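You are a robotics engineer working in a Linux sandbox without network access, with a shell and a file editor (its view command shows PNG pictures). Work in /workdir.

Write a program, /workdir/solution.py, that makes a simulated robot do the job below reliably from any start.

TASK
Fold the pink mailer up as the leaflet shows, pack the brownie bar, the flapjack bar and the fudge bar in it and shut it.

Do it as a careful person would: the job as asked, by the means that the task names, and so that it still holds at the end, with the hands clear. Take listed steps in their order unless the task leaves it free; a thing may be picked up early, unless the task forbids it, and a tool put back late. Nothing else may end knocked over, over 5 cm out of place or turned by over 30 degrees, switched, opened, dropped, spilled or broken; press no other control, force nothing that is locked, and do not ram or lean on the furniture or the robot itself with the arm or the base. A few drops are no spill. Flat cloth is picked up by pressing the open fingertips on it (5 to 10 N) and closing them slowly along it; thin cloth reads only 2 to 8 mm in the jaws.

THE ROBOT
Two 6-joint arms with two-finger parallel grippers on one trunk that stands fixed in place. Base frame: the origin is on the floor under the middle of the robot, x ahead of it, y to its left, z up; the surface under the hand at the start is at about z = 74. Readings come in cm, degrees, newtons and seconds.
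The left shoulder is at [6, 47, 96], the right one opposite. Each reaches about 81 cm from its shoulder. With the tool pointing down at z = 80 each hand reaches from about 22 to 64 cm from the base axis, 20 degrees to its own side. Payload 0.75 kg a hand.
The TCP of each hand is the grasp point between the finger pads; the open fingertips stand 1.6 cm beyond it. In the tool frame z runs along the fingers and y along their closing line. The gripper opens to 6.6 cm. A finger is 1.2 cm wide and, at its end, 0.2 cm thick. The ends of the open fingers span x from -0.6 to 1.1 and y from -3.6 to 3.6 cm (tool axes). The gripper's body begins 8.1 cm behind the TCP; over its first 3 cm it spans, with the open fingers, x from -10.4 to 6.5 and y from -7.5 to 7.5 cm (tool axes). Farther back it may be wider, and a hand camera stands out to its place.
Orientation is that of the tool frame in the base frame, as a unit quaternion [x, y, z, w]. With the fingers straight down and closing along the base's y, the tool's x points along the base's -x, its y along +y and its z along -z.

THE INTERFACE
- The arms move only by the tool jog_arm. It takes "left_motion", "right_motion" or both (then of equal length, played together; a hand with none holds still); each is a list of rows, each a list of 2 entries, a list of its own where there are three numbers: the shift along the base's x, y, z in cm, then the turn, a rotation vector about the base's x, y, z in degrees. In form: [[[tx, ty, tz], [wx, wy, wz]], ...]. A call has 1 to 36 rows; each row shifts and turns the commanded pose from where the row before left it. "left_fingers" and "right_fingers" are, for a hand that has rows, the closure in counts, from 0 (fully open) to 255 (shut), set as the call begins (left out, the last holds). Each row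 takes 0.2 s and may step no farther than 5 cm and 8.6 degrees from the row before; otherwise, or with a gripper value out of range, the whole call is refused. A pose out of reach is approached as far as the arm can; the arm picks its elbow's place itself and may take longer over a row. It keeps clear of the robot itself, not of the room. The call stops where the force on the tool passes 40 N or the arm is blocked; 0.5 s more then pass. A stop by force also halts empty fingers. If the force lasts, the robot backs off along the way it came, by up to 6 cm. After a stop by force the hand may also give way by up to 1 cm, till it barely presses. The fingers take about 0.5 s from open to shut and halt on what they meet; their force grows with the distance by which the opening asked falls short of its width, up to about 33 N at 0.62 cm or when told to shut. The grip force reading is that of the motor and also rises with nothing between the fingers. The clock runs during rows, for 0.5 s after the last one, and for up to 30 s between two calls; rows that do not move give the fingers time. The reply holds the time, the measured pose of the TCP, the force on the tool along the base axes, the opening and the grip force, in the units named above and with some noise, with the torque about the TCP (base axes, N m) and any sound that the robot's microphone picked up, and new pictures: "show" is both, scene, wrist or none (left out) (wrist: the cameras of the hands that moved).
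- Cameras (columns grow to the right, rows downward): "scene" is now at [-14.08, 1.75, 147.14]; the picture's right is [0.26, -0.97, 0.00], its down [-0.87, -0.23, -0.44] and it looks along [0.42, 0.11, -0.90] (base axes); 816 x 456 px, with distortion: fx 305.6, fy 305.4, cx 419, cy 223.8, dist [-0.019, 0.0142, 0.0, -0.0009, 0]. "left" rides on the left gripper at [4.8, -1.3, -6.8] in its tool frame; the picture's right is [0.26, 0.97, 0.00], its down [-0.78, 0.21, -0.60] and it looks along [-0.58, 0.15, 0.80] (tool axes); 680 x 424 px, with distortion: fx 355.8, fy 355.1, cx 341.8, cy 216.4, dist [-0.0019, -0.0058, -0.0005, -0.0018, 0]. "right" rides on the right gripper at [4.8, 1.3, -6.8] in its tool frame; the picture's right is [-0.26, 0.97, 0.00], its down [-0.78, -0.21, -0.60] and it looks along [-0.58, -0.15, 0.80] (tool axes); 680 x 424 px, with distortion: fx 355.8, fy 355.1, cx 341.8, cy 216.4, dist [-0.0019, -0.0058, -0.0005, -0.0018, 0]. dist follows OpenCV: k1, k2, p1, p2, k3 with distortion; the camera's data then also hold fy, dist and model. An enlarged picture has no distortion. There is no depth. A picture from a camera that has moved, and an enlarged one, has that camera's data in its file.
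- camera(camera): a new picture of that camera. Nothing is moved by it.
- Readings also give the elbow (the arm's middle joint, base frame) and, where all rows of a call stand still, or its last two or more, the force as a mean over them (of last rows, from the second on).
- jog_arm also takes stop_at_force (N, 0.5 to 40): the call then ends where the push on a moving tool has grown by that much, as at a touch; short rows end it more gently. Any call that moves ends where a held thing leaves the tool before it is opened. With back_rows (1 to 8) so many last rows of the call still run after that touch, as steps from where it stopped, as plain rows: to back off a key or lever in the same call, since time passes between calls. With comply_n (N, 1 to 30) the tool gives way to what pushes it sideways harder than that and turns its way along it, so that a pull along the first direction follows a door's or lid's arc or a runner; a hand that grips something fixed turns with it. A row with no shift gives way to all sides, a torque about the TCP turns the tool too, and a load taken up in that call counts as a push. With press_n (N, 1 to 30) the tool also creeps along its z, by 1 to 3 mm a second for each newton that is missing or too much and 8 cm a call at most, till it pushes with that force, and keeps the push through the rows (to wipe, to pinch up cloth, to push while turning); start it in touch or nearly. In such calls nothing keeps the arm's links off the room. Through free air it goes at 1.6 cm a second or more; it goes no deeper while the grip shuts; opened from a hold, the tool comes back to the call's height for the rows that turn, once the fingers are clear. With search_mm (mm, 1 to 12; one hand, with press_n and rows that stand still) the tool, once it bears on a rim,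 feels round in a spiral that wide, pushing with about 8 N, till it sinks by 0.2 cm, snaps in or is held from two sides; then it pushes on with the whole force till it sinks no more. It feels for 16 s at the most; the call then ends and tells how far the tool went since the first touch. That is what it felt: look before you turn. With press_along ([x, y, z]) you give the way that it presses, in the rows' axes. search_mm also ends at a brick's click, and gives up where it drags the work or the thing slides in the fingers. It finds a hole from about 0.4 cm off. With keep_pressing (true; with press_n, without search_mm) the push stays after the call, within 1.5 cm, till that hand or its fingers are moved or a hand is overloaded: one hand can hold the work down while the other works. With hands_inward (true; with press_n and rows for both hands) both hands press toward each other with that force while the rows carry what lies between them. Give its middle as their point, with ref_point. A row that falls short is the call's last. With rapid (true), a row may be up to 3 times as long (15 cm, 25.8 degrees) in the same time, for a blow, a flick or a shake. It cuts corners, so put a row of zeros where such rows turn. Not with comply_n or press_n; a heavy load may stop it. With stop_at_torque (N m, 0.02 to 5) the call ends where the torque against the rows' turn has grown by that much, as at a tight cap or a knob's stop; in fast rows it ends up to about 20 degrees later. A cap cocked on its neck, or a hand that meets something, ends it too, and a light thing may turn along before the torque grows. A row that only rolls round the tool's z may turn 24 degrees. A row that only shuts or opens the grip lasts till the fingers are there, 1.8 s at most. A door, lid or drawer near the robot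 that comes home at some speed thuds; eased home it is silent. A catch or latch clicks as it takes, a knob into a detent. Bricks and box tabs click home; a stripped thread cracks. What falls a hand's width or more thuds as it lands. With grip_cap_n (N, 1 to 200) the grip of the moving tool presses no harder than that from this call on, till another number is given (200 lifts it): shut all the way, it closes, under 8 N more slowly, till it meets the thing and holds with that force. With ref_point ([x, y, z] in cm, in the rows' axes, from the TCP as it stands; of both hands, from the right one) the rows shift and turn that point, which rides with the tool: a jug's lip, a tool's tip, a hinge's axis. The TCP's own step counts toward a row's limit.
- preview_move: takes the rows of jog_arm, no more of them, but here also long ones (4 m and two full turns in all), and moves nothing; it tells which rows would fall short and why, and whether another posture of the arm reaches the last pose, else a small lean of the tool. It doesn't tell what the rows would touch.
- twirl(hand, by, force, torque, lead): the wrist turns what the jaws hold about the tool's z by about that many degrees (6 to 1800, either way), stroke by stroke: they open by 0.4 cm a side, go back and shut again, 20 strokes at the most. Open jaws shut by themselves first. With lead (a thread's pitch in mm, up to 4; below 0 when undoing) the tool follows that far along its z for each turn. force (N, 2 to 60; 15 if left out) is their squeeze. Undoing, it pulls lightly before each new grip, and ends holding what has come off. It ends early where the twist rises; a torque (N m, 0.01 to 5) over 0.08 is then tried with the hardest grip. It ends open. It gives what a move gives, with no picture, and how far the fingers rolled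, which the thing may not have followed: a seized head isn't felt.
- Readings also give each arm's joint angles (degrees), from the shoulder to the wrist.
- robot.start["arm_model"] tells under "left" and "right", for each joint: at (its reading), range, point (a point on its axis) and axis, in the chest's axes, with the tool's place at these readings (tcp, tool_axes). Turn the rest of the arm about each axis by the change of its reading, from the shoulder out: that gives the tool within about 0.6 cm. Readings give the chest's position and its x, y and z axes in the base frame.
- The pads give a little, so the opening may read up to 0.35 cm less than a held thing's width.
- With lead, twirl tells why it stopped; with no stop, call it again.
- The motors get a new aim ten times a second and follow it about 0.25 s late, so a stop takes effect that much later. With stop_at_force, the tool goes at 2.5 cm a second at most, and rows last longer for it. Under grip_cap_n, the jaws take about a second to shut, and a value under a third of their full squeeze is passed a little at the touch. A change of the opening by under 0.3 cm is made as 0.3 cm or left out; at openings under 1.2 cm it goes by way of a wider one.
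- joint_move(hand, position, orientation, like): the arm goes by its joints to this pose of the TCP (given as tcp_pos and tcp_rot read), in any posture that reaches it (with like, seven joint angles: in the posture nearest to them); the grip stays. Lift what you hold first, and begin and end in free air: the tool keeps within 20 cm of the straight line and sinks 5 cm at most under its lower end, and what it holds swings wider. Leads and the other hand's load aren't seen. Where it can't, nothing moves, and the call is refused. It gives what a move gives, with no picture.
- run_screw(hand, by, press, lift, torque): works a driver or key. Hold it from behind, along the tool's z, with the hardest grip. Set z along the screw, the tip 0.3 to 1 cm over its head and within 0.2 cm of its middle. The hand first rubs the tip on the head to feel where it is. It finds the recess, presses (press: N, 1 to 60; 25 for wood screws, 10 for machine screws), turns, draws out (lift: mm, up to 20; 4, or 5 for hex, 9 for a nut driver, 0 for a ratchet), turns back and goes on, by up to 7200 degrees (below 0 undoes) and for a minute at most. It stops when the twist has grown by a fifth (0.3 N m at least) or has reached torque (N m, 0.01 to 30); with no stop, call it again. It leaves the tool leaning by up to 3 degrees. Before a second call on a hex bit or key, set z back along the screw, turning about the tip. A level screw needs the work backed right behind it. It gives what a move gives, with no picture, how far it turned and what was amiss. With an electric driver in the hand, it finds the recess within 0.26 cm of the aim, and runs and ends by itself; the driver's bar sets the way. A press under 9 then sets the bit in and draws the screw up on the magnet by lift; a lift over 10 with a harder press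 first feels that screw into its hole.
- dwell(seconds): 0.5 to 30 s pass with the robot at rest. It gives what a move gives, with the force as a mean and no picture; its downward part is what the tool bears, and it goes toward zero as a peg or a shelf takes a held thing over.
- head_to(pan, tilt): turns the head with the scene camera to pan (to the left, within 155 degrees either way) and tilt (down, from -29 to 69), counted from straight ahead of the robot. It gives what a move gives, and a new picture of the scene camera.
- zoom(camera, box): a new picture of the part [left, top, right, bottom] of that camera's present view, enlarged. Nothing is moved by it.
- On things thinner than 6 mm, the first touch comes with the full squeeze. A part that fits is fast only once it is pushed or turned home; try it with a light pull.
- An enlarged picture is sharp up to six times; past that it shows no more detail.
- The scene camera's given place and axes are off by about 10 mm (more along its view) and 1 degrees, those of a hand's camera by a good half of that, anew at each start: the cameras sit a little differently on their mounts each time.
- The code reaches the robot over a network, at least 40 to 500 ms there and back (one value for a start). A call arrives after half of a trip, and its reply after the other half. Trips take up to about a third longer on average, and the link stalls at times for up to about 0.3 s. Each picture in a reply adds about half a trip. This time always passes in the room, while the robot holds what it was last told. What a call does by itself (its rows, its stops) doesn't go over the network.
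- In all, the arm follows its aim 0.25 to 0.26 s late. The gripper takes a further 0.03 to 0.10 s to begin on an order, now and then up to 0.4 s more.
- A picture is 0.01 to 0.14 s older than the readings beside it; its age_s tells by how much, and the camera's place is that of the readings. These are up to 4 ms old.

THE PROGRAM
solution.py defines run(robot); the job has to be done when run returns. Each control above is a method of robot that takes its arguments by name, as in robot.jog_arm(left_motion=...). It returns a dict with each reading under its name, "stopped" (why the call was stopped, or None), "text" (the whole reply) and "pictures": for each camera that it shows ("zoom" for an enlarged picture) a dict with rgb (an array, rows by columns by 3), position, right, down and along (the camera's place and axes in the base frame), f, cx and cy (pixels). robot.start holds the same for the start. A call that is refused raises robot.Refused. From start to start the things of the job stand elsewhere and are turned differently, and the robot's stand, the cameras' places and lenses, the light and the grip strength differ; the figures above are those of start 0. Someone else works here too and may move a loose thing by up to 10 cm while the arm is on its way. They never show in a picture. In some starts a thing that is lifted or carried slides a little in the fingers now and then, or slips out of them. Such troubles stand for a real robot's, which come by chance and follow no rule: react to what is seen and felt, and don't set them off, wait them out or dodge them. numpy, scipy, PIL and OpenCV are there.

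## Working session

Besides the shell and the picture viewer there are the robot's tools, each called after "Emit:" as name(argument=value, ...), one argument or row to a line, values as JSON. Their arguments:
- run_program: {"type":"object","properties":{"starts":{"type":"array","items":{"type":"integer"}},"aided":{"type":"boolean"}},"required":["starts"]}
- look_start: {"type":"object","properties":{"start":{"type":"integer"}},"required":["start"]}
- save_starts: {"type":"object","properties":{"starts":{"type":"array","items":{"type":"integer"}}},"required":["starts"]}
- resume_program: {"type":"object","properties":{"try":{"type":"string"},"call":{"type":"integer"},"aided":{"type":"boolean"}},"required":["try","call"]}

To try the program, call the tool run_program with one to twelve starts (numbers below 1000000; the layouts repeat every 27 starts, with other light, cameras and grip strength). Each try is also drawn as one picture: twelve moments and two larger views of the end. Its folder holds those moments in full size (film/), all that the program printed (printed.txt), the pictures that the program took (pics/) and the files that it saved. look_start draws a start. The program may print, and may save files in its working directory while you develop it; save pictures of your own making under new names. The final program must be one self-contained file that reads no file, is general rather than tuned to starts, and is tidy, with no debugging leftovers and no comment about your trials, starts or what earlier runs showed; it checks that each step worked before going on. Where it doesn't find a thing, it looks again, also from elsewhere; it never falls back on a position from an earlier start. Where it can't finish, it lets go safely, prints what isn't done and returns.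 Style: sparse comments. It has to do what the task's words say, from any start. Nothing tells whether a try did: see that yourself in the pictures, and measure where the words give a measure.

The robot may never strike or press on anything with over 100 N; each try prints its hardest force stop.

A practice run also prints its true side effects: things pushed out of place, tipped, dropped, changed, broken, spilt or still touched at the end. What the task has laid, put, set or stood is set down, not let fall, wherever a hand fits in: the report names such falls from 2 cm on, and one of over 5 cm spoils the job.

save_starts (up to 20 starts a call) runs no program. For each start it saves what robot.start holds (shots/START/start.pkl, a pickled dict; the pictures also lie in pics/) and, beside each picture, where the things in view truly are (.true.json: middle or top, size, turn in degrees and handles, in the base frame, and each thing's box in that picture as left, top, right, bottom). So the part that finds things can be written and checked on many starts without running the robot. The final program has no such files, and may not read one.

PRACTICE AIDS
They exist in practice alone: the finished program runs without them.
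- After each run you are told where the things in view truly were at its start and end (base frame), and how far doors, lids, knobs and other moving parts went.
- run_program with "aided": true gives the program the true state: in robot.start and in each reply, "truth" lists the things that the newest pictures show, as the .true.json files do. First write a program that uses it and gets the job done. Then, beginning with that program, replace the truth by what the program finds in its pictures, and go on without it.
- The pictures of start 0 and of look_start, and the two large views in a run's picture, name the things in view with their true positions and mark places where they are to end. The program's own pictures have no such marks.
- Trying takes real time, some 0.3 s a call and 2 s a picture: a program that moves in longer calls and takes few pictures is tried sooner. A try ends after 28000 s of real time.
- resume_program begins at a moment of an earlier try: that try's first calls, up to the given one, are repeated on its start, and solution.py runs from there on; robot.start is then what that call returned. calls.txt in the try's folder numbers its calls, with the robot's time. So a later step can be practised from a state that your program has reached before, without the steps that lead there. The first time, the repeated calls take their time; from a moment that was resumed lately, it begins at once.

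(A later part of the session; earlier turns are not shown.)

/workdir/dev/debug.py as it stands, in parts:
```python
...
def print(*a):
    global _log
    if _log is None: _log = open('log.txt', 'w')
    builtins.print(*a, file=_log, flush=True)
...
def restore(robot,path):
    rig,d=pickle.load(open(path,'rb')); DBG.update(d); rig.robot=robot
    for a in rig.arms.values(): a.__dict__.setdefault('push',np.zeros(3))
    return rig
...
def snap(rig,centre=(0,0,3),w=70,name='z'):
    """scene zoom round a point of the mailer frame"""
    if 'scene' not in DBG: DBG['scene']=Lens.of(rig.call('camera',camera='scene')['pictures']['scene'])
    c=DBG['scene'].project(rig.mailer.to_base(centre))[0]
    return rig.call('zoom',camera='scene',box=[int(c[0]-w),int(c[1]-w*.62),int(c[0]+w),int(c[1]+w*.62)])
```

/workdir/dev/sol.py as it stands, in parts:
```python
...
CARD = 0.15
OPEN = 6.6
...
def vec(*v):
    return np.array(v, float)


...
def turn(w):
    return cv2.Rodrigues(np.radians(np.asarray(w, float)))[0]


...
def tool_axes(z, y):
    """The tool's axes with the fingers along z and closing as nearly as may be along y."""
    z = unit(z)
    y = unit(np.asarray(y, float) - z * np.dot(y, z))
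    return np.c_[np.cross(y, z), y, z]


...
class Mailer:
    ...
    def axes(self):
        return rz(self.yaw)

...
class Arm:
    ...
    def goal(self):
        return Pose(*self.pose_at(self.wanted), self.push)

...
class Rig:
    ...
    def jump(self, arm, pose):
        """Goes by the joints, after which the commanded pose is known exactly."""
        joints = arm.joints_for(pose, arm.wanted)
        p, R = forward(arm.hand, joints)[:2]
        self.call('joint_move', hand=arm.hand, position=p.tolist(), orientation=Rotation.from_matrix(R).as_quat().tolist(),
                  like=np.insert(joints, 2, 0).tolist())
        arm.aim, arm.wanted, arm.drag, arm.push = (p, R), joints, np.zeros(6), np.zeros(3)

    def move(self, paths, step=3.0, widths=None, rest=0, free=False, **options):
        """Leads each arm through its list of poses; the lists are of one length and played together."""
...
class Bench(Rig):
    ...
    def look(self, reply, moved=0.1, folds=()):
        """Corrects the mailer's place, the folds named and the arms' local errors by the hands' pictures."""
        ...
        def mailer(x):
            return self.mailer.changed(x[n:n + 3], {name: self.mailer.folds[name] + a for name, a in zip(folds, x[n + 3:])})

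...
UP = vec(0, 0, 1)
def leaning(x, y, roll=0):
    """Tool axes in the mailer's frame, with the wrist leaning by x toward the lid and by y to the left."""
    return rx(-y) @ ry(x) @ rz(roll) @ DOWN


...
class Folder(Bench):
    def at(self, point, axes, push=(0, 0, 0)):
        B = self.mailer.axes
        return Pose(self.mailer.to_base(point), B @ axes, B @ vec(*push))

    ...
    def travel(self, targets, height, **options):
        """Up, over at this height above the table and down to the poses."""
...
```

```bash
cd /workdir/dev; cat p3_motion.py p4_survey.py p5_fold.py debug.py build.sh; cat /tmp/e.py
```

```text
# ---------------------------------------------------------------- moving

ARM_SPREAD = vec(1.5, 1.5, 2.0, 4.0, 3.0, 4.0, 0.3, 0.3, 0.3, 0.4, 0.4, 0.4)
GIVE = vec(0.7, 0.2, 0.19, 0.7, 0.38, 2.0)
LOCAL_SPREAD = vec(0.15, 0.15, 0.2, 0.5, 0.5, 0.5)


class Pose:
    """A place and axes for the fingertips, and the force with which they are to push there."""

    def __init__(self, at, axes, push=(0, 0, 0)):
        self.at, self.axes, self.push = np.asarray(at, float), axes, np.asarray(push, float)

    def toward(self, other, share):
        return Pose(self.at + share * (other.at - self.at), turn(share * turn_of(other.axes @ self.axes.T)) @ self.axes,
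                    self.push + share * (other.push - self.push))

    def shifted(self, by, push=(0, 0, 0)):
        return Pose(self.at + by, self.axes, push)

    def rows_to(self, other, step):
        return int(np.ceil(max(np.linalg.norm(other.at - self.at) / step, np.linalg.norm(other.push - self.push) / 4,
                               np.linalg.norm(turn_of(other.axes @ self.axes.T)) / min(3 * step + 1, 6.5), 0.1)))


class Arm:
    """One arm. Its poses are those of the point between the ends of the fingers, as they truly lie.

    errors holds the joints' offsets, a shift of the shoulder and a turn of the camera on its mount;
    local is what the last picture showed to be left over.
    """

    def __init__(self, hand, start):
        self.hand, self.side = hand, SIDE[hand]
        self.errors, self.local = np.zeros(12), np.zeros(6)
        self.lag = np.c_[np.zeros(6), vec(0, 0.15, 0.15, 0, 0, 0), vec(0.35, 0.55, 0.35, 0.15, 0.15, 0.2)]
        self.lag_spread = np.array([np.diag([0.2, 0.04, 0.15]) ** 2] * 6)
        self.travel = 0.0
        self.mount = None
        self.read(start)
        self.settle()

    def read(self, reply):
        if self.hand + '_tcp_pos' in reply:
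            self.tcp = vec(*reply[self.hand + '_tcp_pos']), Rotation.from_quat(reply[self.hand + '_tcp_rot']).as_matrix()
            self.joints = inverse(self.hand, *self.tcp, np.delete(reply[self.hand + '_joint angles'], 2))
            self.width = reply[self.hand + '_grip_width']
            self.squeeze = reply[self.hand + '_grip_force']
            self.force = vec(*reply[self.hand + '_contact_force'])

    def settle(self):
        """Takes the measured pose as the commanded one."""
        self.aim, self.wanted, self.drag, self.push = self.tcp, self.joints, np.zeros(6), np.zeros(3)

    def pose_at(self, joints, errors=None, local=None):
        errors = self.errors if errors is None else errors
        local = self.local if local is None else local
        p, R = forward(self.hand, joints + errors[:6])[:2]
        return p + R @ TIP + errors[6:9] + local[:3], turn(local[3:]) @ R

    def joints_for(self, pose, near):
        R = turn(-self.local[3:]) @ pose.axes
        p = pose.at - self.local[:3] - self.errors[6:9] - R @ TIP
        return inverse(self.hand, p, R, near + self.errors[:6]) - self.errors[:6]

    def lens_at(self, joints, errors=None, local=None):
        p, R = self.pose_at(joints, errors, local)
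        R = R @ turn((self.errors if errors is None else errors)[9:])
        return self.mount.placed(p + R @ (self.mount.position - TIP), R @ self.mount.axes)

    @property
    def pose(self):
        return Pose(*self.pose_at(self.joints))

    @property
    def goal(self):
        return Pose(*self.pose_at(self.wanted), self.push)

    def lag_causes(self, joints):
        """What a joint trails its command by: something of its own, the weight on it and friction."""
        return np.c_[np.ones(6), weight_torque(self.hand, joints), -self.drag]

    def learn_lag(self):
        """Improves the estimate of the lag from where a move through free air has ended."""
        causes = self.lag_causes(self.wanted)
        miss = self.joints - inverse(self.hand, *self.aim, self.wanted) - (causes * self.lag).sum(1)
        self.lag_spread[:, 0, 0] += min(0.0006 * self.travel, 0.02)
        self.travel = 0.0
        for j, cause in enumerate(causes):
            noise = (0.08 if j < 3 else 0.15) + 0.5 * (abs(self.drag[j]) < 1)
            gain = self.lag_spread[j] @ cause / (cause @ self.lag_spread[j] @ cause + noise ** 2)
            self.lag[j] += gain * np.clip(miss[j], -1, 1)
            self.lag_spread[j] -= np.outer(gain, cause @ self.lag_spread[j])

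    def row(self, pose):
        """The row that leads on to this pose, with a lead in each joint that makes up for its lag."""
        joints = self.joints_for(pose, self.wanted)
        self.drag = np.clip(self.drag + (joints - self.wanted) / 0.12, -1, 1)
        self.travel += np.abs(joints - self.wanted).max()
        points, axes = forward(self.hand, joints)[2:]
        torque = (np.cross(pose.at - points, pose.push / 100) * axes).sum(1)
        aim = forward(self.hand, joints - (self.lag_causes(joints) * self.lag).sum(1) + GIVE * torque)[:2]
        row = [(aim[0] - self.aim[0]).tolist(), turn_of(aim[1] @ self.aim[1].T).tolist()]
        self.aim, self.wanted, self.push = aim, joints, pose.push
        return row


def closure(width):
    return int(round(np.clip(255 * (1 - width / OPEN), 0, 255)))


class Rig:
    """The robot with both arms."""

    def __init__(self, robot):
        self.robot = robot
        self.arms = {hand: Arm(hand, robot.start) for hand in SIDE}

    def call(self, name, **arguments):
        reply = getattr(self.robot, name)(**arguments)
        for arm in self.arms.values():
            arm.read(reply)
        return reply

    def jump(self, arm, pose):
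        """Goes by the joints, after which the commanded pose is known exactly."""
        joints = arm.joints_for(pose, arm.wanted)
        p, R = forward(arm.hand, joints)[:2]
        self.call('joint_move', hand=arm.hand, position=p.tolist(), orientation=Rotation.from_matrix(R).as_quat().tolist(),
                  like=np.insert(joints, 2, 0).tolist())
        arm.aim, arm.wanted, arm.drag, arm.push = (p, R), joints, np.zeros(6), np.zeros(3)

    def move(self, paths, step=3.0, widths=None, rest=0, free=False, **options):
        """Leads each arm through its list of poses; the lists are of one length and played together."""
        poses = {arm: [] for arm in paths}
        last = {arm: arm.goal for arm in paths}
        for leg in zip(*paths.values()):
            leg = dict(zip(paths, leg))
            n = max(last[arm].rows_to(leg[arm], step) for arm in paths)
            for arm in paths:
                poses[arm] += [last[arm].toward(leg[arm], (k + 1) / n) for k in range(n)]
            last = leg
        for arm in paths:
            poses[arm] += [last[arm]] * rest
        count = len(next(iter(poses.values())))
        show = options.pop('show', None)
        for first in range(0, count, 36):
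            arguments = dict(options)
            if show and first + 36 >= count:
                arguments['show'] = show
            for arm in paths:
                arguments[arm.hand + '_motion'] = [arm.row(pose) for pose in poses[arm][first:first + 36]]
                if widths and arm in widths and not first:
                    arguments[arm.hand + '_fingers'] = closure(widths[arm])
            reply = self.call('jog_arm', **arguments)
            if reply['stopped'] or any('out of reach' in key for key in reply):
                for arm in paths:
                    arm.settle()
                return reply
        for arm in paths if free else ():
            arm.learn_lag()
        return reply


# ---------------------------------------------------------------- finding things

VIEWS = ((-6, 14, 18, 10, 0, 25), (-8, 12, 10, 20, 8, 0), (0, 17, 8, 5, 0, -30), (2, 14, 9, 35, -5, 30), (-3, 20, 9, 10, 5, 70))


class Bench(Rig):
    """The robot and what it knows of the table."""

    mailer = None

    def find_mounts(self, pictures):
        for arm in self.arms.values():
            picture, (p, R) = Picture(pictures[arm.hand]), arm.tcp
            arm.mount = fit_mount(picture, picture.lens.placed((picture.lens.position - p) @ R, R.T @ picture.lens.axes))[0]

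    def calibrate(self):
        """Finds the arms' errors and the blank's exact place from the hands' pictures of it."""
        arms, views = list(self.arms.values()), []
        for X, Y, Z, lean, pitch, roll in VIEWS:
            reply = self.move({arm: [Pose(self.mailer.to_base((X, arm.side * Y, Z)),
                                          rx(-arm.side * lean) @ ry(pitch) @ rz(-arm.side * roll) @ DOWN)] for arm in arms},
                              rest=1, free=True, show='wrist')
            views += [(k, arm.joints, Picture(reply['pictures'][arm.hand])) for k, arm in enumerate(arms)]

        def model(x):
            mailer = self.mailer.changed(x[24:])
            return [(arms[k].lens_at(joints, x[12 * k:12 * k + 12]), mailer) for k, joints, _ in views]

        x, counts = fit_rims([view[2] for view in views], model, np.zeros(27),
                             lambda x: x / np.r_[ARM_SPREAD, ARM_SPREAD, 2, 2, 3], (50, 35, 24, 16, 8))
        self.mailer = self.mailer.changed(x[24:])
        for k, arm in enumerate(arms):
            arm.errors = x[12 * k:12 * k + 12]
        print(x, counts)

    def look(self, reply, moved=0.1, folds=()):
        """Corrects the mailer's place, the folds named and the arms' local errors by the hands' pictures."""
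        arms = [arm for arm in self.arms.values() if arm.hand in reply['pictures']]
        pictures = [Picture(reply['pictures'][arm.hand]) for arm in arms]
        n = 6 * len(arms)

        def mailer(x):
            return self.mailer.changed(x[n:n + 3], {name: self.mailer.folds[name] + a for name, a in zip(folds, x[n + 3:])})

        def model(x):
            return [(arm.lens_at(arm.joints, local=x[6 * k:6 * k + 6]), mailer(x)) for k, arm in enumerate(arms)]

        spread = np.r_[np.tile(LOCAL_SPREAD, len(arms)), moved, moved, 3 * moved, [15] * len(folds)]
        reaches = (40, 24, 12, 6, 3) if moved > 0.5 or folds else (16, 8, 4, 3)
        x, counts = fit_rims(pictures, model, np.zeros(len(spread)), lambda x: x / spread, reaches)
        self.mailer = mailer(x)
        for k, arm in enumerate(arms):
            arm.local = x[6 * k:6 * k + 6]
        print('   look', x, counts)
        for arm, picture in zip(arms, pictures):
            draw(picture, arm.lens_at(arm.joints), self.mailer, 'fit_' + arm.hand)
        return counts


# ---------------------------------------------------------------- folding

UP = vec(0, 0, 1)


def leaning(x, y, roll=0):
    """Tool axes in the mailer's frame, with the wrist leaning by x toward the lid and by y to the left."""
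    return rx(-y) @ ry(x) @ rz(roll) @ DOWN


def along(out, angle):
    """The direction of a panel that lay along out and has been folded up by this angle."""
    return out * cosd(angle) + UP * sind(angle)


class Folder(Bench):

    def at(self, point, axes, push=(0, 0, 0)):
        B = self.mailer.axes
        return Pose(self.mailer.to_base(point), B @ axes, B @ vec(*push))

    def where(self, arm):
        return self.mailer.from_base(arm.pose.at)

    def travel(self, targets, height, **options):
        """Up, over at this height above the table and down to the poses."""
        paths = {}
        for arm, pose in targets.items():
            here = arm.goal
            paths[arm] = [here.shifted(UP * max(TABLE + height - here.at[2], 0)),
                          pose.shifted(UP * max(TABLE + height - pose.at[2], 0)), pose]
        return self.move(paths, free=True, rest=1, **options)

    def press(self, arm, point, axes, force=12):
        self.move({arm: [self.at((*point, 0.6), axes), self.at((*point, 0.1), axes),
                         self.at((*point, 0.1), axes, (0, 0, -force))]}, step=0.5)

    def lift_edge(self, arm, holder, edge, out, radius, axes, angle):
        """Lifts a flat panel by the friction of a fingertip against its edge."""
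        spot = vec(*edge, 0) + 0.62 * out
        self.move({arm: [self.at(spot + 0.5 * UP, axes), self.at(spot - 0.2 * UP, axes),
                         self.at(spot - 0.2 * UP, axes, -8 * UP)]}, step=0.5)
        foot, held, B = self.where(arm), holder.goal, self.mailer.axes
        self.move({holder: [held.shifted(B @ out * 0.8, held.push + B @ out * 5)]}, step=0.2)
        arm.wanted = arm.joints
        path = [self.at(foot, axes, -4 * out - 4 * UP)]
        path += [self.at(foot + radius * (along(out, a) - out), axes, -4 * along(out, a)) for a in np.linspace(4, angle, 12)]
        self.move({arm: path[:3]}, step=0.15)
        self.move({arm: path[3:] + [path[-1].shifted(UP * 0.8 + B @ out * 0.5)]}, step=0.4)

    def fold_over(self, arm, pivot, out, radius, axes, face, start, end, reach=1.5):
        """Pushes a raised panel on round its crease; face is the slope of the finger's side that meets it."""
        def tip(a):
            return vec(*pivot, 0.1) + radius * along(out, a) - reach * along(out, max(a, face)) + 0.2 * along(out, max(a, face) - 90)

        path = [self.at(tip(a), axes) for a in np.linspace(start, end, 16)]
        self.move({arm: [path[0].shifted(self.mailer.axes @ out * 1.5 + UP * 2)] + path}, step=1.0)


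# ======================= debugging =======================
import builtins, pickle, os, time
np.set_printoptions(precision=2, suppress=True, linewidth=200)
_log = None
def print(*a):
    global _log
    if _log is None: _log = open('log.txt', 'w')
    builtins.print(*a, file=_log, flush=True)
SHORT={'front wall':'F','back wall':'B','lid':'Lid','tuck flap':'T','left front ear':'lfe','right front ear':'rfe','left back ear':'lbe','right back ear':'rbe','left outer wall':'lo','left wall top':'lt','left inner wall':'li','right outer wall':'ro','right wall top':'rt','right inner wall':'ri','left lid wing':'lw','right lid wing':'rw'}
LONG={'front wall':'front','back wall':'back','lid':'lid','tuck flap':'tuck'}
for _s in SIDE:
    LONG.update({f'{_s} front ear':f'{_s} front ear',f'{_s} back ear':f'{_s} back ear',f'{_s} outer wall':f'{_s} outer',f'{_s} wall top':f'{_s} top',f'{_s} inner wall':f'{_s} inner',f'{_s} lid wing':f'{_s} wing'})
DBG=dict(n=0,truth={},time=0,pic=0,quiet=False)
def truth_line(T):
    m=T.get('pink mailer')
    return (f"[{m['centre']} {wrap(m['yaw']+90):.0f} t{m['tilt']}] " if m else '')+' '.join(f"{v}={T['pink mailer '+k]['now']:.{int(abs(T['pink mailer '+k]['now'])<10)}f}" for k,v in SHORT.items() if 'pink mailer '+k in T and abs(T['pink mailer '+k]['now'])>=0.3)
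def true_mailer():
    T=DBG['truth']; m=T['pink mailer']
    return Mailer(*m['centre'][:2],wrap(m['yaw']+90),{v:T['pink mailer '+k]['now'] for k,v in LONG.items() if 'pink mailer '+k in T})
_call=Rig.call
def _dbg_call(self,name,**k):
    r=_call(self,name,**k); DBG['n']+=1; DBG['time']=r.get('time',DBG['time'])
    s=f"#{DBG['n']} t{DBG['time']:.0f} {name[:4]}"
    M=getattr(self,'mailer',None)
    for h,a in self.arms.items():
        if h+'_motion' in k or k.get('hand')==h:
            p=a.pose.at; e=p-a.goal.at
            if M: p=M.from_base(p); e=e@M.axes
            s+=f" | {h[0]} {p} e{e} F{(a.force@M.axes if M else a.force).round(0)} w{a.width:.2f}/{a.squeeze:.0f}"
    for h,a in self.arms.items():
        if h+'_motion' in k and not r.get('stopped'):
            with open('rec.pkl','ab') as f: pickle.dump((h,a.joints,inverse(h,*a.aim,a.wanted),a.drag,a.force,r[h+'_torque']),f)
    if r.get('stopped'): s+=' STOP '+r['stopped'][:90]
    for key in r:
        if 'out of reach' in key: s+=' !!'+key[:30]+str(r[key])[:80]
        if 'sound' in key or 'heard' in key: s+=f' {key}:{r[key]}'
    if r.get('pictures') and r.get('truth'):
        T={t['name']:t for t in r['truth']}; DBG['truth'].update(T); s+='\n      ## '+truth_line(T)
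    if not DBG['quiet'] or r.get('stopped'): print(s)
    return r
Rig.call=_dbg_call
def checkpoint(rig,name):
    robot=rig.robot; rig.robot=None
    pickle.dump((rig,dict(DBG)),open(f'ck_{name}.pkl','wb')); rig.robot=robot
    print(f'=== checkpoint {name} at call',DBG['n'])
def restore(robot,path):
    rig,d=pickle.load(open(path,'rb')); DBG.update(d); rig.robot=robot
    for a in rig.arms.values(): a.__dict__.setdefault('push',np.zeros(3))
    return rig
import sys as _sys, types as _types
_m=_sys.modules['sol_dbg']=_types.ModuleType('sol_dbg')
for _k,_v in list(globals().items()):
    if isinstance(_v,type) and _v.__module__==__name__: _v.__module__='sol_dbg'; setattr(_m,_k,_v)
def draw(picture,lens,mailer,name):
    im=np.ascontiguousarray(picture.rgb).copy()
    for o in mailer.outlines().values():
        for a,b in zip(o,np.roll(o,-1,0)):
            P=a+(b-a)*np.linspace(0,1,12)[:,None]; P=P[lens.depth(P)>2]
            if len(P)>1: cv2.polylines(im,[np.round(lens.project(P)*8).astype(np.int32)],False,(0,255,0),1,cv2.LINE_AA,3)
    cv2.imwrite(f"{DBG['n']:03d}_{name}.png",im[...,::-1])
def snap(rig,centre=(0,0,3),w=70,name='z'):
    """scene zoom round a point of the mailer frame"""
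    if 'scene' not in DBG: DBG['scene']=Lens.of(rig.call('camera',camera='scene')['pictures']['scene'])
    c=DBG['scene'].project(rig.mailer.to_base(centre))[0]
    return rig.call('zoom',camera='scene',box=[int(c[0]-w),int(c[1]-w*.62),int(c[0]+w),int(c[1]+w*.62)])
#!/bin/bash
cd /workdir; cat dev/p[0-9]_*.py > dev/sol.py
if [ -n "$1" ]; then cat dev/sol.py dev/debug.py "$@" > solution.py; else cp dev/sol.py solution.py; fi
def run(robot):
    g=restore(robot,'../013_start7/ck_a.pkl'); L,R=g.arms['left'],g.arms['right']; g.__class__=Folder
    # front wall
    H=leaning(0,30); T=leaning(10,-15); out=vec(-1,0,0)
    r=g.travel({L:g.at((3.5,6,2),H),R:g.at((-12,-6.5,3),T)},4,widths={L:0,R:0},show='wrist'); g.look(r)
    g.press(L,(3.5,6),H)
    h=L.goal; g.move({L:[h.shifted(g.mailer.axes@vec(1.5,0,0),h.push+vec(5,0,0))]},step=.3); g.mailer=g.mailer.changed((1.5,-.1,0))
    L.push=h.push
    r=g.move({R:[g.at((-13.3,-6.5,2),T)]},show='wrist',rest=1,free=True); g.look(r,moved=.4)
    g.lift_edge(R,L,(-12.75,-6.5),out,6.3,T,80)
    r=g.move({R:[g.at((-13,-6.5,7),leaning(0,-15))]},show='wrist'); g.mailer=g.mailer.changed(g.mailer.axes@out*.4,{'front':40}); g.look(r,.4,['front'])
    g.fold_over(R,(-6.1,-6.5),out,6.3,leaning(0,-15),109,25,174)
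    g.call('camera',camera='right')
    r=g.move({R:[g.at((-5,-6.5,5),leaning(0,-15)),g.at((-10,-6.5,6),leaning(0,-15)),g.at((-10,-10,10),leaning(0,-15))]},show='wrist',step=1.5)
    g.mailer=g.mailer.changed(folds={'front':90}); g.look(r,.4,['front'])
    snap(g,(0,0,2),80)
    checkpoint(g,'front')
    # back ears
    for A,Hd in ((R,L),(L,R)):
        s=A.side; out=vec(0,s,0); T=leaning(0,-10*s); H=leaning(0,-30*s)
        r=g.travel({Hd:g.at((3,-6*s,2),H),A:g.at((8.6,15.6*s,2),T)},10,show='wrist'); g.look(r,.3)
        g.press(Hd,(3,-6*s),H)
        g.lift_edge(A,Hd,(8.6,14.95*s),out,5.6,T,70)
        g.mailer=g.mailer.changed(g.mailer.axes@out*.4)
        r=g.move({A:[g.at((8.6,17*s,5),leaning(0,35*s))]},show='wrist')
        g.fold_over(A,(8.6,9.35*s),out,5.6,leaning(0,35*s),78,22,174)
        r=g.move({A:[g.at((8.6,8*s,4.5),leaning(0,35*s)),g.at((8.6,13*s,5),leaning(0,35*s))]},show='wrist',step=1.5)
        g.mailer=g.mailer.changed(folds={A.hand+' back ear':90}); g.look(r,.4,[A.hand+' back ear'])
    snap(g,(0,0,2),80)
    checkpoint(g,'ears')
```

```bash
cd /workdir; ls runs; cat runs/019*/log.txt; ls runs/019*; cat dev/sheet.py
```

```text
002_start19
004_start19
005_start7
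006_start7
007_start18
008_start7
009_start7
010_start7
011_start11
012_start7
013_start7
014_start7
015_start7
016_start7
017_start7
018_start7
019_start7
#11 t28 jog_ | l [3.44 6.15 2.07] e[-0.06  0.15  0.07] F[-6.  4.  4.] w0.00/22 | r [-12.19  -6.58   2.89] e[-0.19 -0.08 -0.11] F[-4. -9.  3.] w0.00/22
      ## [[33.8, 2.4, 74.1] -4 t0] 
   look [-0.07  0.06 -0.11 -0.24 -0.04 -0.14  0.05 -0.08  0.07 -0.2   0.09 -0.13  0.01  0.01 -0.04] [29, 38]
#12 t30 jog_ | l [3.58 6.2  0.01] e[ 0.08  0.2  -0.09] F[-4.  6. 14.] w0.00/22
#13 t32 jog_ | l [4.75 5.9  0.01] e[-0.25 -0.1  -0.09] F[-11.   3.  14.] w0.00/22
#14 t33 jog_ | r [-13.27  -6.32   2.13] e[0.03 0.18 0.13] F[-4. -6.  3.] w0.00/22
      ## [[34.9, 1.9, 74.1] -4 t0] 
   look [ 0.05  0.04  0.21  0.01 -0.03  0.   -0.35 -0.26  0.27] [27]
#15 t36 jog_ | r [-13.37  -6.55   0.15] e[-0.   -0.05  0.35] F[ 1. -2.  7.] w0.00/21 !!right hand out of reach, approrow 7 (row 7: the arm would meet the robot's body; short by 0.5 cm and 1.0 degre
#16 t37 jog_ | l [3.07 6.24 0.03] e[ 0.02 -0.01 -0.07] F[10. -3.  6.] w0.00/21
#17 t40 jog_ | r [-12.27  -6.2    1.62] e[0.98 0.35 0.28] F[ 1.  5. -6.] w0.00/22
#18 t46 jog_ | r [-8.59 -6.18  7.28] e[0.07 0.37 0.12] F[ 6.  8. -5.] w0.00/22
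#19 t47 jog_ | r [-13.27  -6.     7.23] e[-0.27  0.5   0.23] F[ 3. 10. -4.] w0.00/22
      ## [[34.4, 1.9, 74.1] -3 t0] 
   look [  0.03   0.01  -0.01  -0.24   0.15  -0.12  -0.19  -0.08   0.73 -40.15] [68]
#20 t48 jog_ | r [-13.77  -6.01   4.31] e[-12.43   0.49   3.51] F[1. 1. 4.] w0.00/22 !!right hand out of reach, approrow 4 (row 4: the arm would meet the robot's body; short by 0.3 cm and 0.0 degre
#21 t48 came
      ## [[34.4, 1.9, 74.1] -3 t0] 
#22 t52 jog_ | r [-10.2   -9.72  10.17] e[-0.2   0.28  0.17] F[ 3. 10. -4.] w0.00/21
      ## [[34.3, 1.9, 74.1] -3 t0] 
   look [ 0.02  0.   -0.04  0.07  0.05  0.   -0.11 -0.   -0.15 -6.17] [46]
#23 t52 zoom
      ## [[34.3, 1.9, 74.1] -3 t0] 
=== checkpoint front at call 23
#24 t56 jog_ | l [2.8  6.   1.92] e[-0.2   0.   -0.08] F[ 2. -2.  4.] w0.00/22 | r [  8.63 -15.41   2.58] e[0.03 0.19 0.58] F[1. 2. 3.] w0.00/22
      ## [[34.0, 1.9, 74.1] -3 t0] 
   look [ 0.03  0.06 -0.07 -0.19 -0.08  0.09 -0.03 -0.05  0.06  0.04 -0.22 -0.   -0.03 -0.04  0.24] [29, 29]
#25 t59 jog_ | l [2.9  6.07 0.06] e[-0.1   0.07 -0.04] F[-6.  7. 17.] w0.00/22
#26 t61 jog_ | r [  8.74 -15.33  -0.08] e[0.14 0.24 0.12] F[-4. -4.  8.] w0.00/22
#27 t63 jog_ | l [3.08 5.77 0.06] e[ 0.08  0.57 -0.04] F[-8. 17. 20.] w0.00/22
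#28 t65 jog_ | r [  8.8  -15.36   0.38] e[ 0.06 -0.12 -0.51] F[ 2. -4. -5.] w0.00/22
#29 t70 jog_ | r [  8.43 -11.91   5.46] e[-0.31  0.24 -0.52] F[10. 14. -4.] w0.00/22
#30 t72 jog_ | r [  8.53 -16.78   4.62] e[-0.07  0.22 -0.38] F[ 9.  5. -6.] w0.00/22
      ## [[34.2, 1.2, 74.1] -2 t0] rbe=8.1
#31 t77 jog_ | r [ 8.4  -4.85  0.69] e[-0.2   0.45 -0.04] F[-6. -6.  6.] w0.00/22
#32 t80 jog_ | r [  8.45 -12.71   4.7 ] e[-0.15  0.29 -0.3 ] F[ 8.  7. -6.] w0.00/22
      ## [[34.2, 1.1, 74.1] -2 t0] rbe=8.1
   look [-0.02  0.04  0.05  0.16 -0.16 -0.08  0.14 -0.27  0.43  0.  ] [52]
#33 t84 jog_ | l [ 8.72 15.41  2.17] e[ 0.12 -0.19  0.17] F[ 2. -1.  3.] w0.00/22 | r [ 2.6  -5.57  1.85] e[-0.4   0.43 -0.15] F[1. 1. 4.] w0.00/22
      ## [[34.0, 1.1, 74.1] -2 t0] rbe=8.1
   look [-0.02  0.13  0.01 -0.   -0.06 -0.18  0.05 -0.1  -0.01  0.02 -0.06 -0.21 -0.13 -0.14  0.28] [22, 42]
#34 t86 jog_ | r [ 2.62 -5.64  0.03] e[-0.38  0.36 -0.07] F[-3. -2. 14.] w0.00/22
#35 t88 jog_ | l [ 8.55 15.63 -0.04] e[-0.05  0.06  0.16] F[ 3. -2. 16.] w0.00/22
#36 t90 jog_ | r [ 2.88 -5.12  0.03] e[-0.12  0.08 -0.07] F[ -7. -14.  14.] w0.00/22
#37 t92 jog_ | l [ 7.83 14.57  0.55] e[-0.72 -0.98 -0.38] F[ 7. -5. -6.] w0.00/22
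#38 t98 jog_ | l [ 8.21 12.62  5.46] e[-0.33  0.17 -0.56] F[10. -9. -5.] w0.00/23
#39 t100 jog_ | l [ 8.59 17.4   4.75] e[-0.01  0.4  -0.25] F[ 2. -1.  3.] w0.00/22
      ## [[34.4, 1.9, 74.1] -2 t0] rbe=8.1
#40 t105 jog_ | l [8.57 5.45 0.59] e[-0.03  0.16 -0.14] F[-8.  6.  4.] w0.00/22
#41 t107 jog_ | l [ 8.63 13.16  4.61] e[ 0.03  0.16 -0.39] F[ 9. -6. -6.] w0.00/23
      ## [[34.4, 1.9, 74.1] -2 t0] rbe=8.1
   look [-0.03 -0.02  0.04 -0.3   0.06 -0.06  0.23  0.16  0.14  0.  ] [35]
#42 t107 zoom
      ## [[34.4, 1.9, 74.1] -2 t0] rbe=8.1
=== checkpoint ears at call 42
011_fit_left.png
011_fit_right.png
014_fit_right.png
019_fit_right.png
022_fit_right.png
024_fit_left.png
024_fit_right.png
032_fit_right.png
033_fit_left.png
033_fit_right.png
041_fit_left.png
calls.txt
ck_ears.pkl
ck_front.pkl
film
film.png
log.txt
pics
printed.txt
rec.pkl
solution.py
import sys,glob,os
from PIL import Image,ImageDraw
d=sys.argv[1]
if d=='.' or not os.path.isdir(d): d=sorted(glob.glob('/workdir/runs/*'))[-1] if d=='.' else sorted(glob.glob(f'/workdir/runs/*{d}*'))[-1]
pat=sys.argv[2].split(',') ; cols=int(sys.argv[3]) if len(sys.argv)>3 else 3
fs=sorted({f for p in pat for f in glob.glob(f'{d}/pics/*{p}*.png')+glob.glob(f'{d}/*{p}*.png') if not f.endswith('film.png')})
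if len(sys.argv)>4: fs=eval('fs['+sys.argv[4]+']')
w=min(816,1600//cols)
ims=[Image.open(f).convert('RGB') for f in fs]
ims=[i.resize((w,int(i.height*w/i.width)),Image.LANCZOS) for i in ims]
h=max(i.height for i in ims)
W=Image.new('RGB',(w*cols,h*((len(ims)+cols-1)//cols)))
for k,(i,f) in enumerate(zip(ims,fs)):
    i=i.point(lambda v:255*(v/255)**0.75); ImageDraw.Draw(i).text((2,2),os.path.basename(f)[:-4],fill=(0,255,255),font_size=16); W.paste(i,(k%cols*w,k//cols*h))
W.save('/tmp/m.png'); print(d,len(fs))
```

View /workdir/start0/pics/000_scene.png

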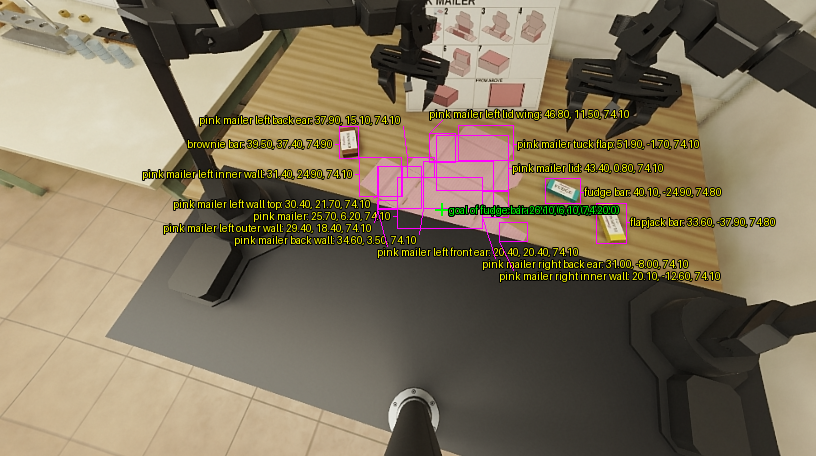

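```bash
cd /workdir
cat > /tmp/e.py <<'E'
def pry(g,arm,edge,out,angle,tilt0=0.7,cap=5,press=12,gap=0.4,pitch=0):
    side=np.cross(UP,out)
    heel=vec(*edge,CARD)-(OPEN-gap)*out
    base=tool_axes(-UP,out*np.sign(out@ (g.mailer.axes.T@arm.goal.axes[:,1])))
    base=turn(pitch*vec(0,-1,0))@base
    def pose(a,w,push,dz=0):
        Rm=turn(-a*side)
        return g.at(heel+Rm@out*w/2+UP*(dz-0.2),Rm@base,-push*UP)
    r=g.travel({arm:pose(-tilt0,OPEN,0,2.0)},4,widths={arm:OPEN},show='wrist',grip_cap_n=200); g.look(r,.3)
    g.move({arm:[pose(-tilt0,OPEN,0,0.6),pose(-tilt0,OPEN,0,0.1),pose(-tilt0,OPEN,press)]},step=.5,show='wrist')
    print('tilt',np.degrees(np.arcsin((g.mailer.axes.T@arm.pose.axes[:,1])[2])))
    g.move({arm:[pose(-tilt0,OPEN,press)]},widths={arm:OPEN-gap-.5},grip_cap_n=cap,rest=5,show='wrist')
    w=arm.width
    for a in (2,5,10,20,angle):
        g.move({arm:[pose(b,w,press) for b in np.linspace(a-1.5,a,3)]},step=.4,show='wrist')
    snap(g,(*edge,2),40)
    g.move({arm:[pose(angle,w,0,0.5)]},widths={arm:OPEN},step=.5)
    g.move({arm:[pose(angle,w,0,4),pose(0,w,0,7)]},show='wrist')

def run(robot):
    g=restore(robot,'../013_start7/ck_a.pkl'); L,R=g.arms['left'],g.arms['right']; g.__class__=Folder
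    pry(g,R,(8.6,-14.95),vec(0,-1,0),35)
    g.travel({R:g.at((0,-25,10),leaning(0,-20))},8)
    pry(g,L,(8.6,14.95),vec(0,1,0),35,pitch=15)
    pry(g,L,(0,22.6),vec(0,1,0),45)
E
dev/build.sh /tmp/e.py
```

```text
(no output)
```

Emit:
resume_program(
  try="013_start7",
  call=10,
  aided=true,
)

```text
start 7: the program ran to its end; ended at 101 s after 34 calls; force stops 0; side effects: none; picture: runs/020_start7/film.png
truly, at the start (base frame, cm): pink mailer middle [33.8, 2.4, 74.1], turned -94.0 degrees; brownie bar middle [50.7, 26.0, 74.9], turned 96.0 degrees; pink mailer inside top [34.2, 2.3, 74.2], turned -94.0 degrees; flapjack bar middle [54.9, -37.2, 74.8], turned 18.0 degrees; fudge bar middle [46.4, -27.8, 74.8], turned 9.0 degrees; pink mailer right inner wall middle [32.4, -17.2, 74.1], turned to 0.0 degrees (shut 90.0, open 0.0); pink mailer right wall top middle [32.7, -13.8, 74.1], turned to 0.0 degrees (shut 90.0, open 0.0); pink mailer right outer wall middle [32.9, -10.4, 74.1], turned to 0.0 degrees (shut 90.0, open 0.0); pink mailer left outer wall middle [34.7, 15.1, 74.1], turned to 0.0 degrees (shut 90.0, open 0.0); pink mailer right back ear middle [42.1, -10.3, 74.1], turned to 0.0 degrees (shut 90.0, open 0.0); pink mailer left wall top middle [34.9, 18.6, 74.1], turned to 0.0 degrees (shut 90.0, open 0.0); pink mailer left front ear middle [25.5, 15.0, 74.1], turned to -0.0 degrees (shut 90.0, open 0.0); pink mailer left back ear middle [43.8, 13.8, 74.1], turned to 0.0 degrees (shut 90.0, open 0.0); pink mailer front wall middle [24.6, 3.0, 74.1], turned to 0.0 degrees (shut 90.0, open 0.0); pink mailer left inner wall middle [35.2, 21.9, 74.1], turned to 0.0 degrees (shut 90.0, open 0.0); pink mailer back wall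 middle [43.1, 1.7, 74.1], turned to -0.0 degrees (shut 90.0, open 0.0)
truly, at the end (base frame, cm): pink mailer middle [32.2, 1.2, 74.1], turned -93.0 degrees; brownie bar middle [50.7, 26.0, 74.9], turned 96.0 degrees; pink mailer inside top [32.6, 1.2, 74.2], turned -93.0 degrees; flapjack bar middle [54.9, -37.2, 74.8], turned 18.0 degrees; fudge bar middle [46.4, -27.8, 74.8], turned 9.0 degrees; pink mailer left inner wall middle [33.2, 20.7, 74.9], turned to 13.6 degrees (shut 90.0, open 0.0); pink mailer left wall top middle [33.0, 17.4, 74.1], turned to 0.2 degrees (shut 90.0, open 0.0); pink mailer left outer wall middle [32.8, 14.0, 74.1], turned to -0.0 degrees (shut 90.0, open 0.0); pink mailer right inner wall middle [31.2, -18.4, 74.2], turned to 0.1 degrees (shut 90.0, open 0.0); pink mailer left back ear middle [41.9, 12.8, 74.1], turned to 0.1 degrees (shut 90.0, open 0.0); pink mailer right wall top middle [31.4, -15.0, 74.1], turned to 0.2 degrees (shut 90.0, open 0.0); pink mailer left front ear middle [23.7, 13.7, 74.1], turned to -0.0 degrees (shut 90.0, open 0.0); pink mailer right outer wall middle [31.5, -11.6, 74.1], turned to 0.4 degrees (shut 90.0, open 0.0); pink mailer right back ear middle [40.7, -11.3, 74.5], turned to 8.9 degrees (shut 90.0, open 0.0); pink mailer right front ear middle [22.4, -10.4, 74.2], turned to 1.3 degrees (shut 90.0, open 0.0); pink mailer left lid wing middle [51.4, 11.4, 74.1], turned to -0.0 degrees (shut 90.0, open 0.0)
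truly, parts that move: pink mailer right inner wall turns from 90 (shut) to 0 (open) degrees: 0 at the start, 0 to 0.1 on the way, 0.1 at the end; pink mailer right wall top turns from 90 (shut) to 0 (open) degrees: 0 at the start, 0 to 0.2 on the way, 0.2 at the end; pink mailer right outer wall turns from 90 (shut) to 0 (open) degrees: 0 at the start, 0 to 0.4 on the way, 0.4 at the end; pink mailer left outer wall turns from 90 (shut) to 0 (open) degrees: 0 at the start, -1.2 to 0 on the way, -0 at the end; pink mailer right back ear turns from 90 (shut) to 0 (open) degrees: 0 at the start, 0 to 23.2 on the way, 8.9 at the end; pink mailer left wall top turns from 90 (shut) to 0 (open) degrees: 0 at the start, -5.2 to 0.4 on the way, 0.2 at the end; pink mailer left front ear turns from 90 (shut) to 0 (open) degrees: -0 at the start, -0 to -0 on the way, -0 at the end; pink mailer left back ear turns from 90 (shut) to 0 (open) degrees: 0 at the start, 0 to 0.7 on the way, 0.1 at the end
```

```bash
cd /workdir; cat $(ls -d runs/* | tail -1)/log.txt
```

```text
#11 t27 jog_ | r [  8.34 -12.25   1.93] e[-0.26 -0.2   0.02] F[-4. -4.  3.] w6.60/0
      ## [[33.8, 2.4, 74.1] -4 t0] 
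   look [-0.03 -0.01  0.02 -0.45 -0.25  0.    0.11  0.02  0.24] [60]
#12 t30 jog_ | r [  8.81 -11.77  -0.02] e[0.21 0.28 0.07] F[-7. -6. 13.] w6.58/0
      ## [[33.8, 2.4, 74.1] -4 t0] 
tilt 1.0413990912466984
#13 t36 jog_ | r [  8.81 -11.71  -0.06] e[0.21 0.34 0.03] F[-3. -2. 13.] w6.38/3
      ## [[33.8, 2.4, 74.1] -4 t0] 
#14 t38 jog_ | r [  8.82 -11.7    0.13] e[0.22 0.24 0.07] F[-6. -9. 14.] w6.36/6
      ## [[33.8, 2.4, 74.1] -4 t0] rbe=3.5
#15 t40 jog_ | r [  8.81 -11.67   0.33] e[0.21 0.26 0.1 ] F[-6. -9. 12.] w6.35/6
      ## [[33.8, 2.4, 74.1] -4 t0] rbe=6.5
#16 t41 jog_ | r [  8.82 -11.61   0.6 ] e[0.22 0.28 0.1 ] F[-6. -9. 12.] w6.34/5
      ## [[33.8, 2.4, 74.1] -4 t0] rbe=12
#17 t43 jog_ | r [  8.85 -11.44   1.17] e[0.25 0.3  0.13] F[ -6. -11.  12.] w6.26/4
      ## [[33.8, 2.4, 74.1] -4 t0] rbe=23
#18 t45 jog_ | r [  7.9  -12.37   1.64] e[ 0.02  0.09 -0.18] F[ 9. 15.  8.] w5.77/0
      ## [[32.6, 1.1, 74.1] -2 t0] rbe=8.9
#19 t45 zoom
      ## [[32.6, 1.1, 74.1] -2 t0] rbe=8.9
#20 t47 jog_ | r [  7.7  -12.67   2.4 ] e[-0.19 -0.22  0.09] F[-3. -5. -2.] w6.58/0
#21 t49 jog_ | r [  8.71 -12.17   6.59] e[ 0.11 -0.23 -0.36] F[ 9. 11. -4.] w6.58/0
      ## [[32.5, 1.1, 74.1] -2 t0] rbe=8.9
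#22 t52 jog_ | r [  0.09 -25.1   10.28] e[ 0.09 -0.1   0.28] F[ 6.  6. -2.] w6.58/0
#23 t54 jog_ | l [ 8.39 12.25  1.71] e[-0.21  0.2  -0.2 ] F[-3.  4.  4.] w6.59/0
      ## [[32.5, 1.1, 74.1] -2 t0] rbe=8.9
   look [ 0.19  0.16  0.38  0.61  0.4   0.1  -0.75 -0.66  0.09] [37]
#24 t57 jog_ | l [ 8.88 11.93  0.58] e[ 0.28 -0.12  0.67] F[-5.  5. 20.] w6.60/0
      ## [[32.6, 1.0, 74.1] -2 t0] 
tilt -1.0131629088110394
#25 t64 jog_ | l [ 8.89 12.02  0.58] e[ 0.29 -0.03  0.67] F[-5.  6. 23.] w6.41/6
      ## [[32.4, 1.3, 74.1] -3 t0] 
#26 t65 jog_ | l [ 8.93 11.71  0.68] e[ 0.33 -0.25  0.62] F[-6.  7. 19.] w5.80/2
      ## [[32.4, 1.3, 74.1] -3 t0] lbe=0.7
#27 t67 jog_ | l [ 8.92 11.6   0.83] e[ 0.32 -0.34  0.6 ] F[-5.  6. 17.] w5.65/0
      ## [[32.4, 1.3, 74.1] -3 t0] lbe=0.5
#28 t68 jog_ | l [ 8.91 11.56  1.11] e[ 0.31 -0.35  0.6 ] F[-4.  5. 15.] w5.66/0
      ## [[32.5, 1.3, 74.1] -3 t0] lbe=0.5
#29 t70 jog_ | l [ 8.94 11.39  1.62] e[ 0.34 -0.38  0.58] F[-3.  5. 14.] w5.65/0
      ## [[32.5, 1.3, 74.1] -3 t0] lbe=0.5
#30 t73 jog_ | l [ 9.01 10.95  2.33] e[ 0.41 -0.43  0.55] F[-3.  5. 14.] w5.62/0
      ## [[32.4, 1.3, 74.1] -3 t0] lbe=0.5
#31 t73 zoom
      ## [[32.4, 1.3, 74.1] -3 t0] lbe=0.5
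#32 t74 jog_ | l [ 8.93 11.27  2.63] e[ 0.33 -0.11  0.35] F[  9. -10.  -3.] w6.58/0
#33 t76 jog_ | l [ 8.62 12.04  6.97] e[0.02 0.08 0.02] F[ 8. -9. -5.] w6.60/0
      ## [[32.4, 1.2, 74.1] -3 t0] lbe=0.5 rbe=8.9
#34 t79 jog_ | l [ 0.21 19.7   2.13] e[ 0.21 -0.    0.22] F[ 0. -2.  3.] w6.60/0
      ## [[32.4, 1.2, 74.1] -3 t0] lbe=0.5 rbe=8.9
   look [ 0.13  0.1   0.14  0.28  0.04  0.25 -0.52 -0.41  0.69] [36]
#35 t81 jog_ | l [-0.02 19.62  0.12] e[-0.02 -0.08  0.21] F[-1.  5. 21.] w6.53/0
      ## [[32.4, 1.2, 74.1] -3 t0] lbe=0.5 rbe=8.9 li=0.3
tilt -1.078580381823442
#36 t88 jog_ | l [-0.01 19.43  0.11] e[-0.01 -0.27  0.2 ] F[-2.  3. 19.] w6.16/6
      ## [[32.4, 1.2, 74.1] -3 t0] lbe=0.5 rbe=8.9 lt=-0.3 li=0.3
#37 t89 jog_ | l [-0.   19.4   0.28] e[-0.   -0.08  0.22] F[-6.  7. 19.] w6.16/6
      ## [[32.4, 1.2, 74.1] -3 t0] lbe=0.5 rbe=8.9 li=3.2
#38 t90 jog_ | l [-0.01 19.4   0.46] e[-0.01 -0.07  0.25] F[-6.  8. 20.] w6.14/5
      ## [[32.4, 1.2, 74.1] -3 t0] lbe=0.5 rbe=8.9 li=6.3
#39 t92 jog_ | l [ 0.   19.34  0.73] e[ 0.   -0.09  0.24] F[-5.  6. 18.] w6.14/5
      ## [[32.4, 1.2, 74.1] -3 t0] lbe=0.5 rbe=8.9 li=11
#40 t94 jog_ | l [ 0.05 19.19  1.27] e[ 0.05 -0.1   0.27] F[-5.  8. 18.] w6.12/4
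      ## [[32.4, 1.2, 74.1] -3 t0] lbe=0.5 rbe=8.9 lt=0.4 li=21
#41 t97 jog_ | l [ 0.09 18.3   2.31] e[ 0.09 -0.28  0.18] F[-4.  6. 16.] w5.51/0
      ## [[32.4, 1.3, 74.1] -3 t0] lbe=0.5 rbe=8.9 lt=-0.3 li=14
#42 t97 zoom
      ## [[32.4, 1.3, 74.1] -3 t0] lbe=0.5 rbe=8.9 lt=-0.3 li=14
#43 t99 jog_ | l [ 0.07 18.56  2.68] e[ 0.07 -0.02  0.06] F[  7. -10.  -5.] w6.58/0
#44 t101 jog_ | l [ 0.08 19.54  6.82] e[ 0.08  0.06 -0.13] F[ 6. -6. -4.] w6.60/0
      ## [[32.2, 1.2, 74.1] -3 t0] rfe=1.3 rbe=8.9 li=14 ro=0.4
```

```bash
cd /workdir
python3 - <<'E'
import json,glob
for s in range(27):
    f=sorted(glob.glob(f'shots/{s}/pics/*scene*.true.json'))[0]
    T=json.load(open(f))
    T=T if isinstance(T,list) else T.get('things',T)
    if s==0: print([t['name'] for t in T]); print(T[0])
E
cat /tmp/top.py
```

```text
['pink mailer', 'brownie bar', 'pink mailer inside', 'flapjack bar', 'fudge bar', 'pink mailer left back ear', 'pink mailer left wall top', 'pink mailer left outer wall', 'pink mailer left inner wall', 'pink mailer left lid wing', 'pink mailer back wall', 'pink mailer left front ear', 'pink mailer lid', 'pink mailer tuck flap', 'pink mailer right back ear', 'pink mailer right inner wall']
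{'name': 'pink mailer', 'centre': [25.7, 6.2, 74.1], 'size': [19.1, 12.2, 0.2], 'yaw': -107.0, 'tilt': 0, 'foot_top_z': [74.0, 74.2], 'box': [397, 177, 482, 228]}
import sys,pickle,json; sys.path.insert(0,'dev')
from sol import *
ims=[]
for s in map(int,sys.argv[1:]):
    st=pickle.load(open(f'shots/{s}/start.pkl','rb')); P=Picture(st['pictures']['scene'])
    xs=np.arange(90,5,-.25); ys=np.arange(50,-50,-.25)
    G=np.stack(np.broadcast_arrays(xs[:,None],ys[None],74.),-1)
    uv=P.lens.project(G.reshape(-1,3)).reshape(len(xs),len(ys),2).astype(np.float32)
    im=cv2.remap(P.rgb,uv[...,0],uv[...,1],cv2.INTER_LINEAR)
    for x in range(10,90,10): im[int((90-x)*4),::4]=(0,0,255)
    for y in range(-40,50,10): im[::4,int((50-y)*4)]=(0,0,255) if y else (255,0,0)
    cv2.putText(im,str(s),(4,24),0,.8,(0,255,255),2); ims.append(im)
while len(ims)%4: ims.append(ims[0]*0)
cv2.imwrite('/tmp/m.png',np.vstack([np.hstack(ims[k:k+4]) for k in range(0,len(ims),4)])[...,::-1])
```

```bash
cd /workdir; python3 /tmp/top.py 0 1 2 3 4 5 6 8 9 10 12 13 14 15 16 17; python3 - <<'E'
import json,glob
for s in range(27):
    f=sorted(glob.glob(f'shots/{s}/pics/*scene*.true.json'))[0]
    T={t['name']:t for t in json.load(open(f))}
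    m=T.get('pink mailer')
    print(s, m and m['centre'][:2], m and (m['yaw']+270)%360-180, [(k[:3],T[k]['centre'][:2]) for k in T if k.endswith(' bar')])
E
```

```text
Traceback (most recent call last):
  File "<stdin>", line 4, in <module>
TypeError: string indices must be integers, not 'str'
```

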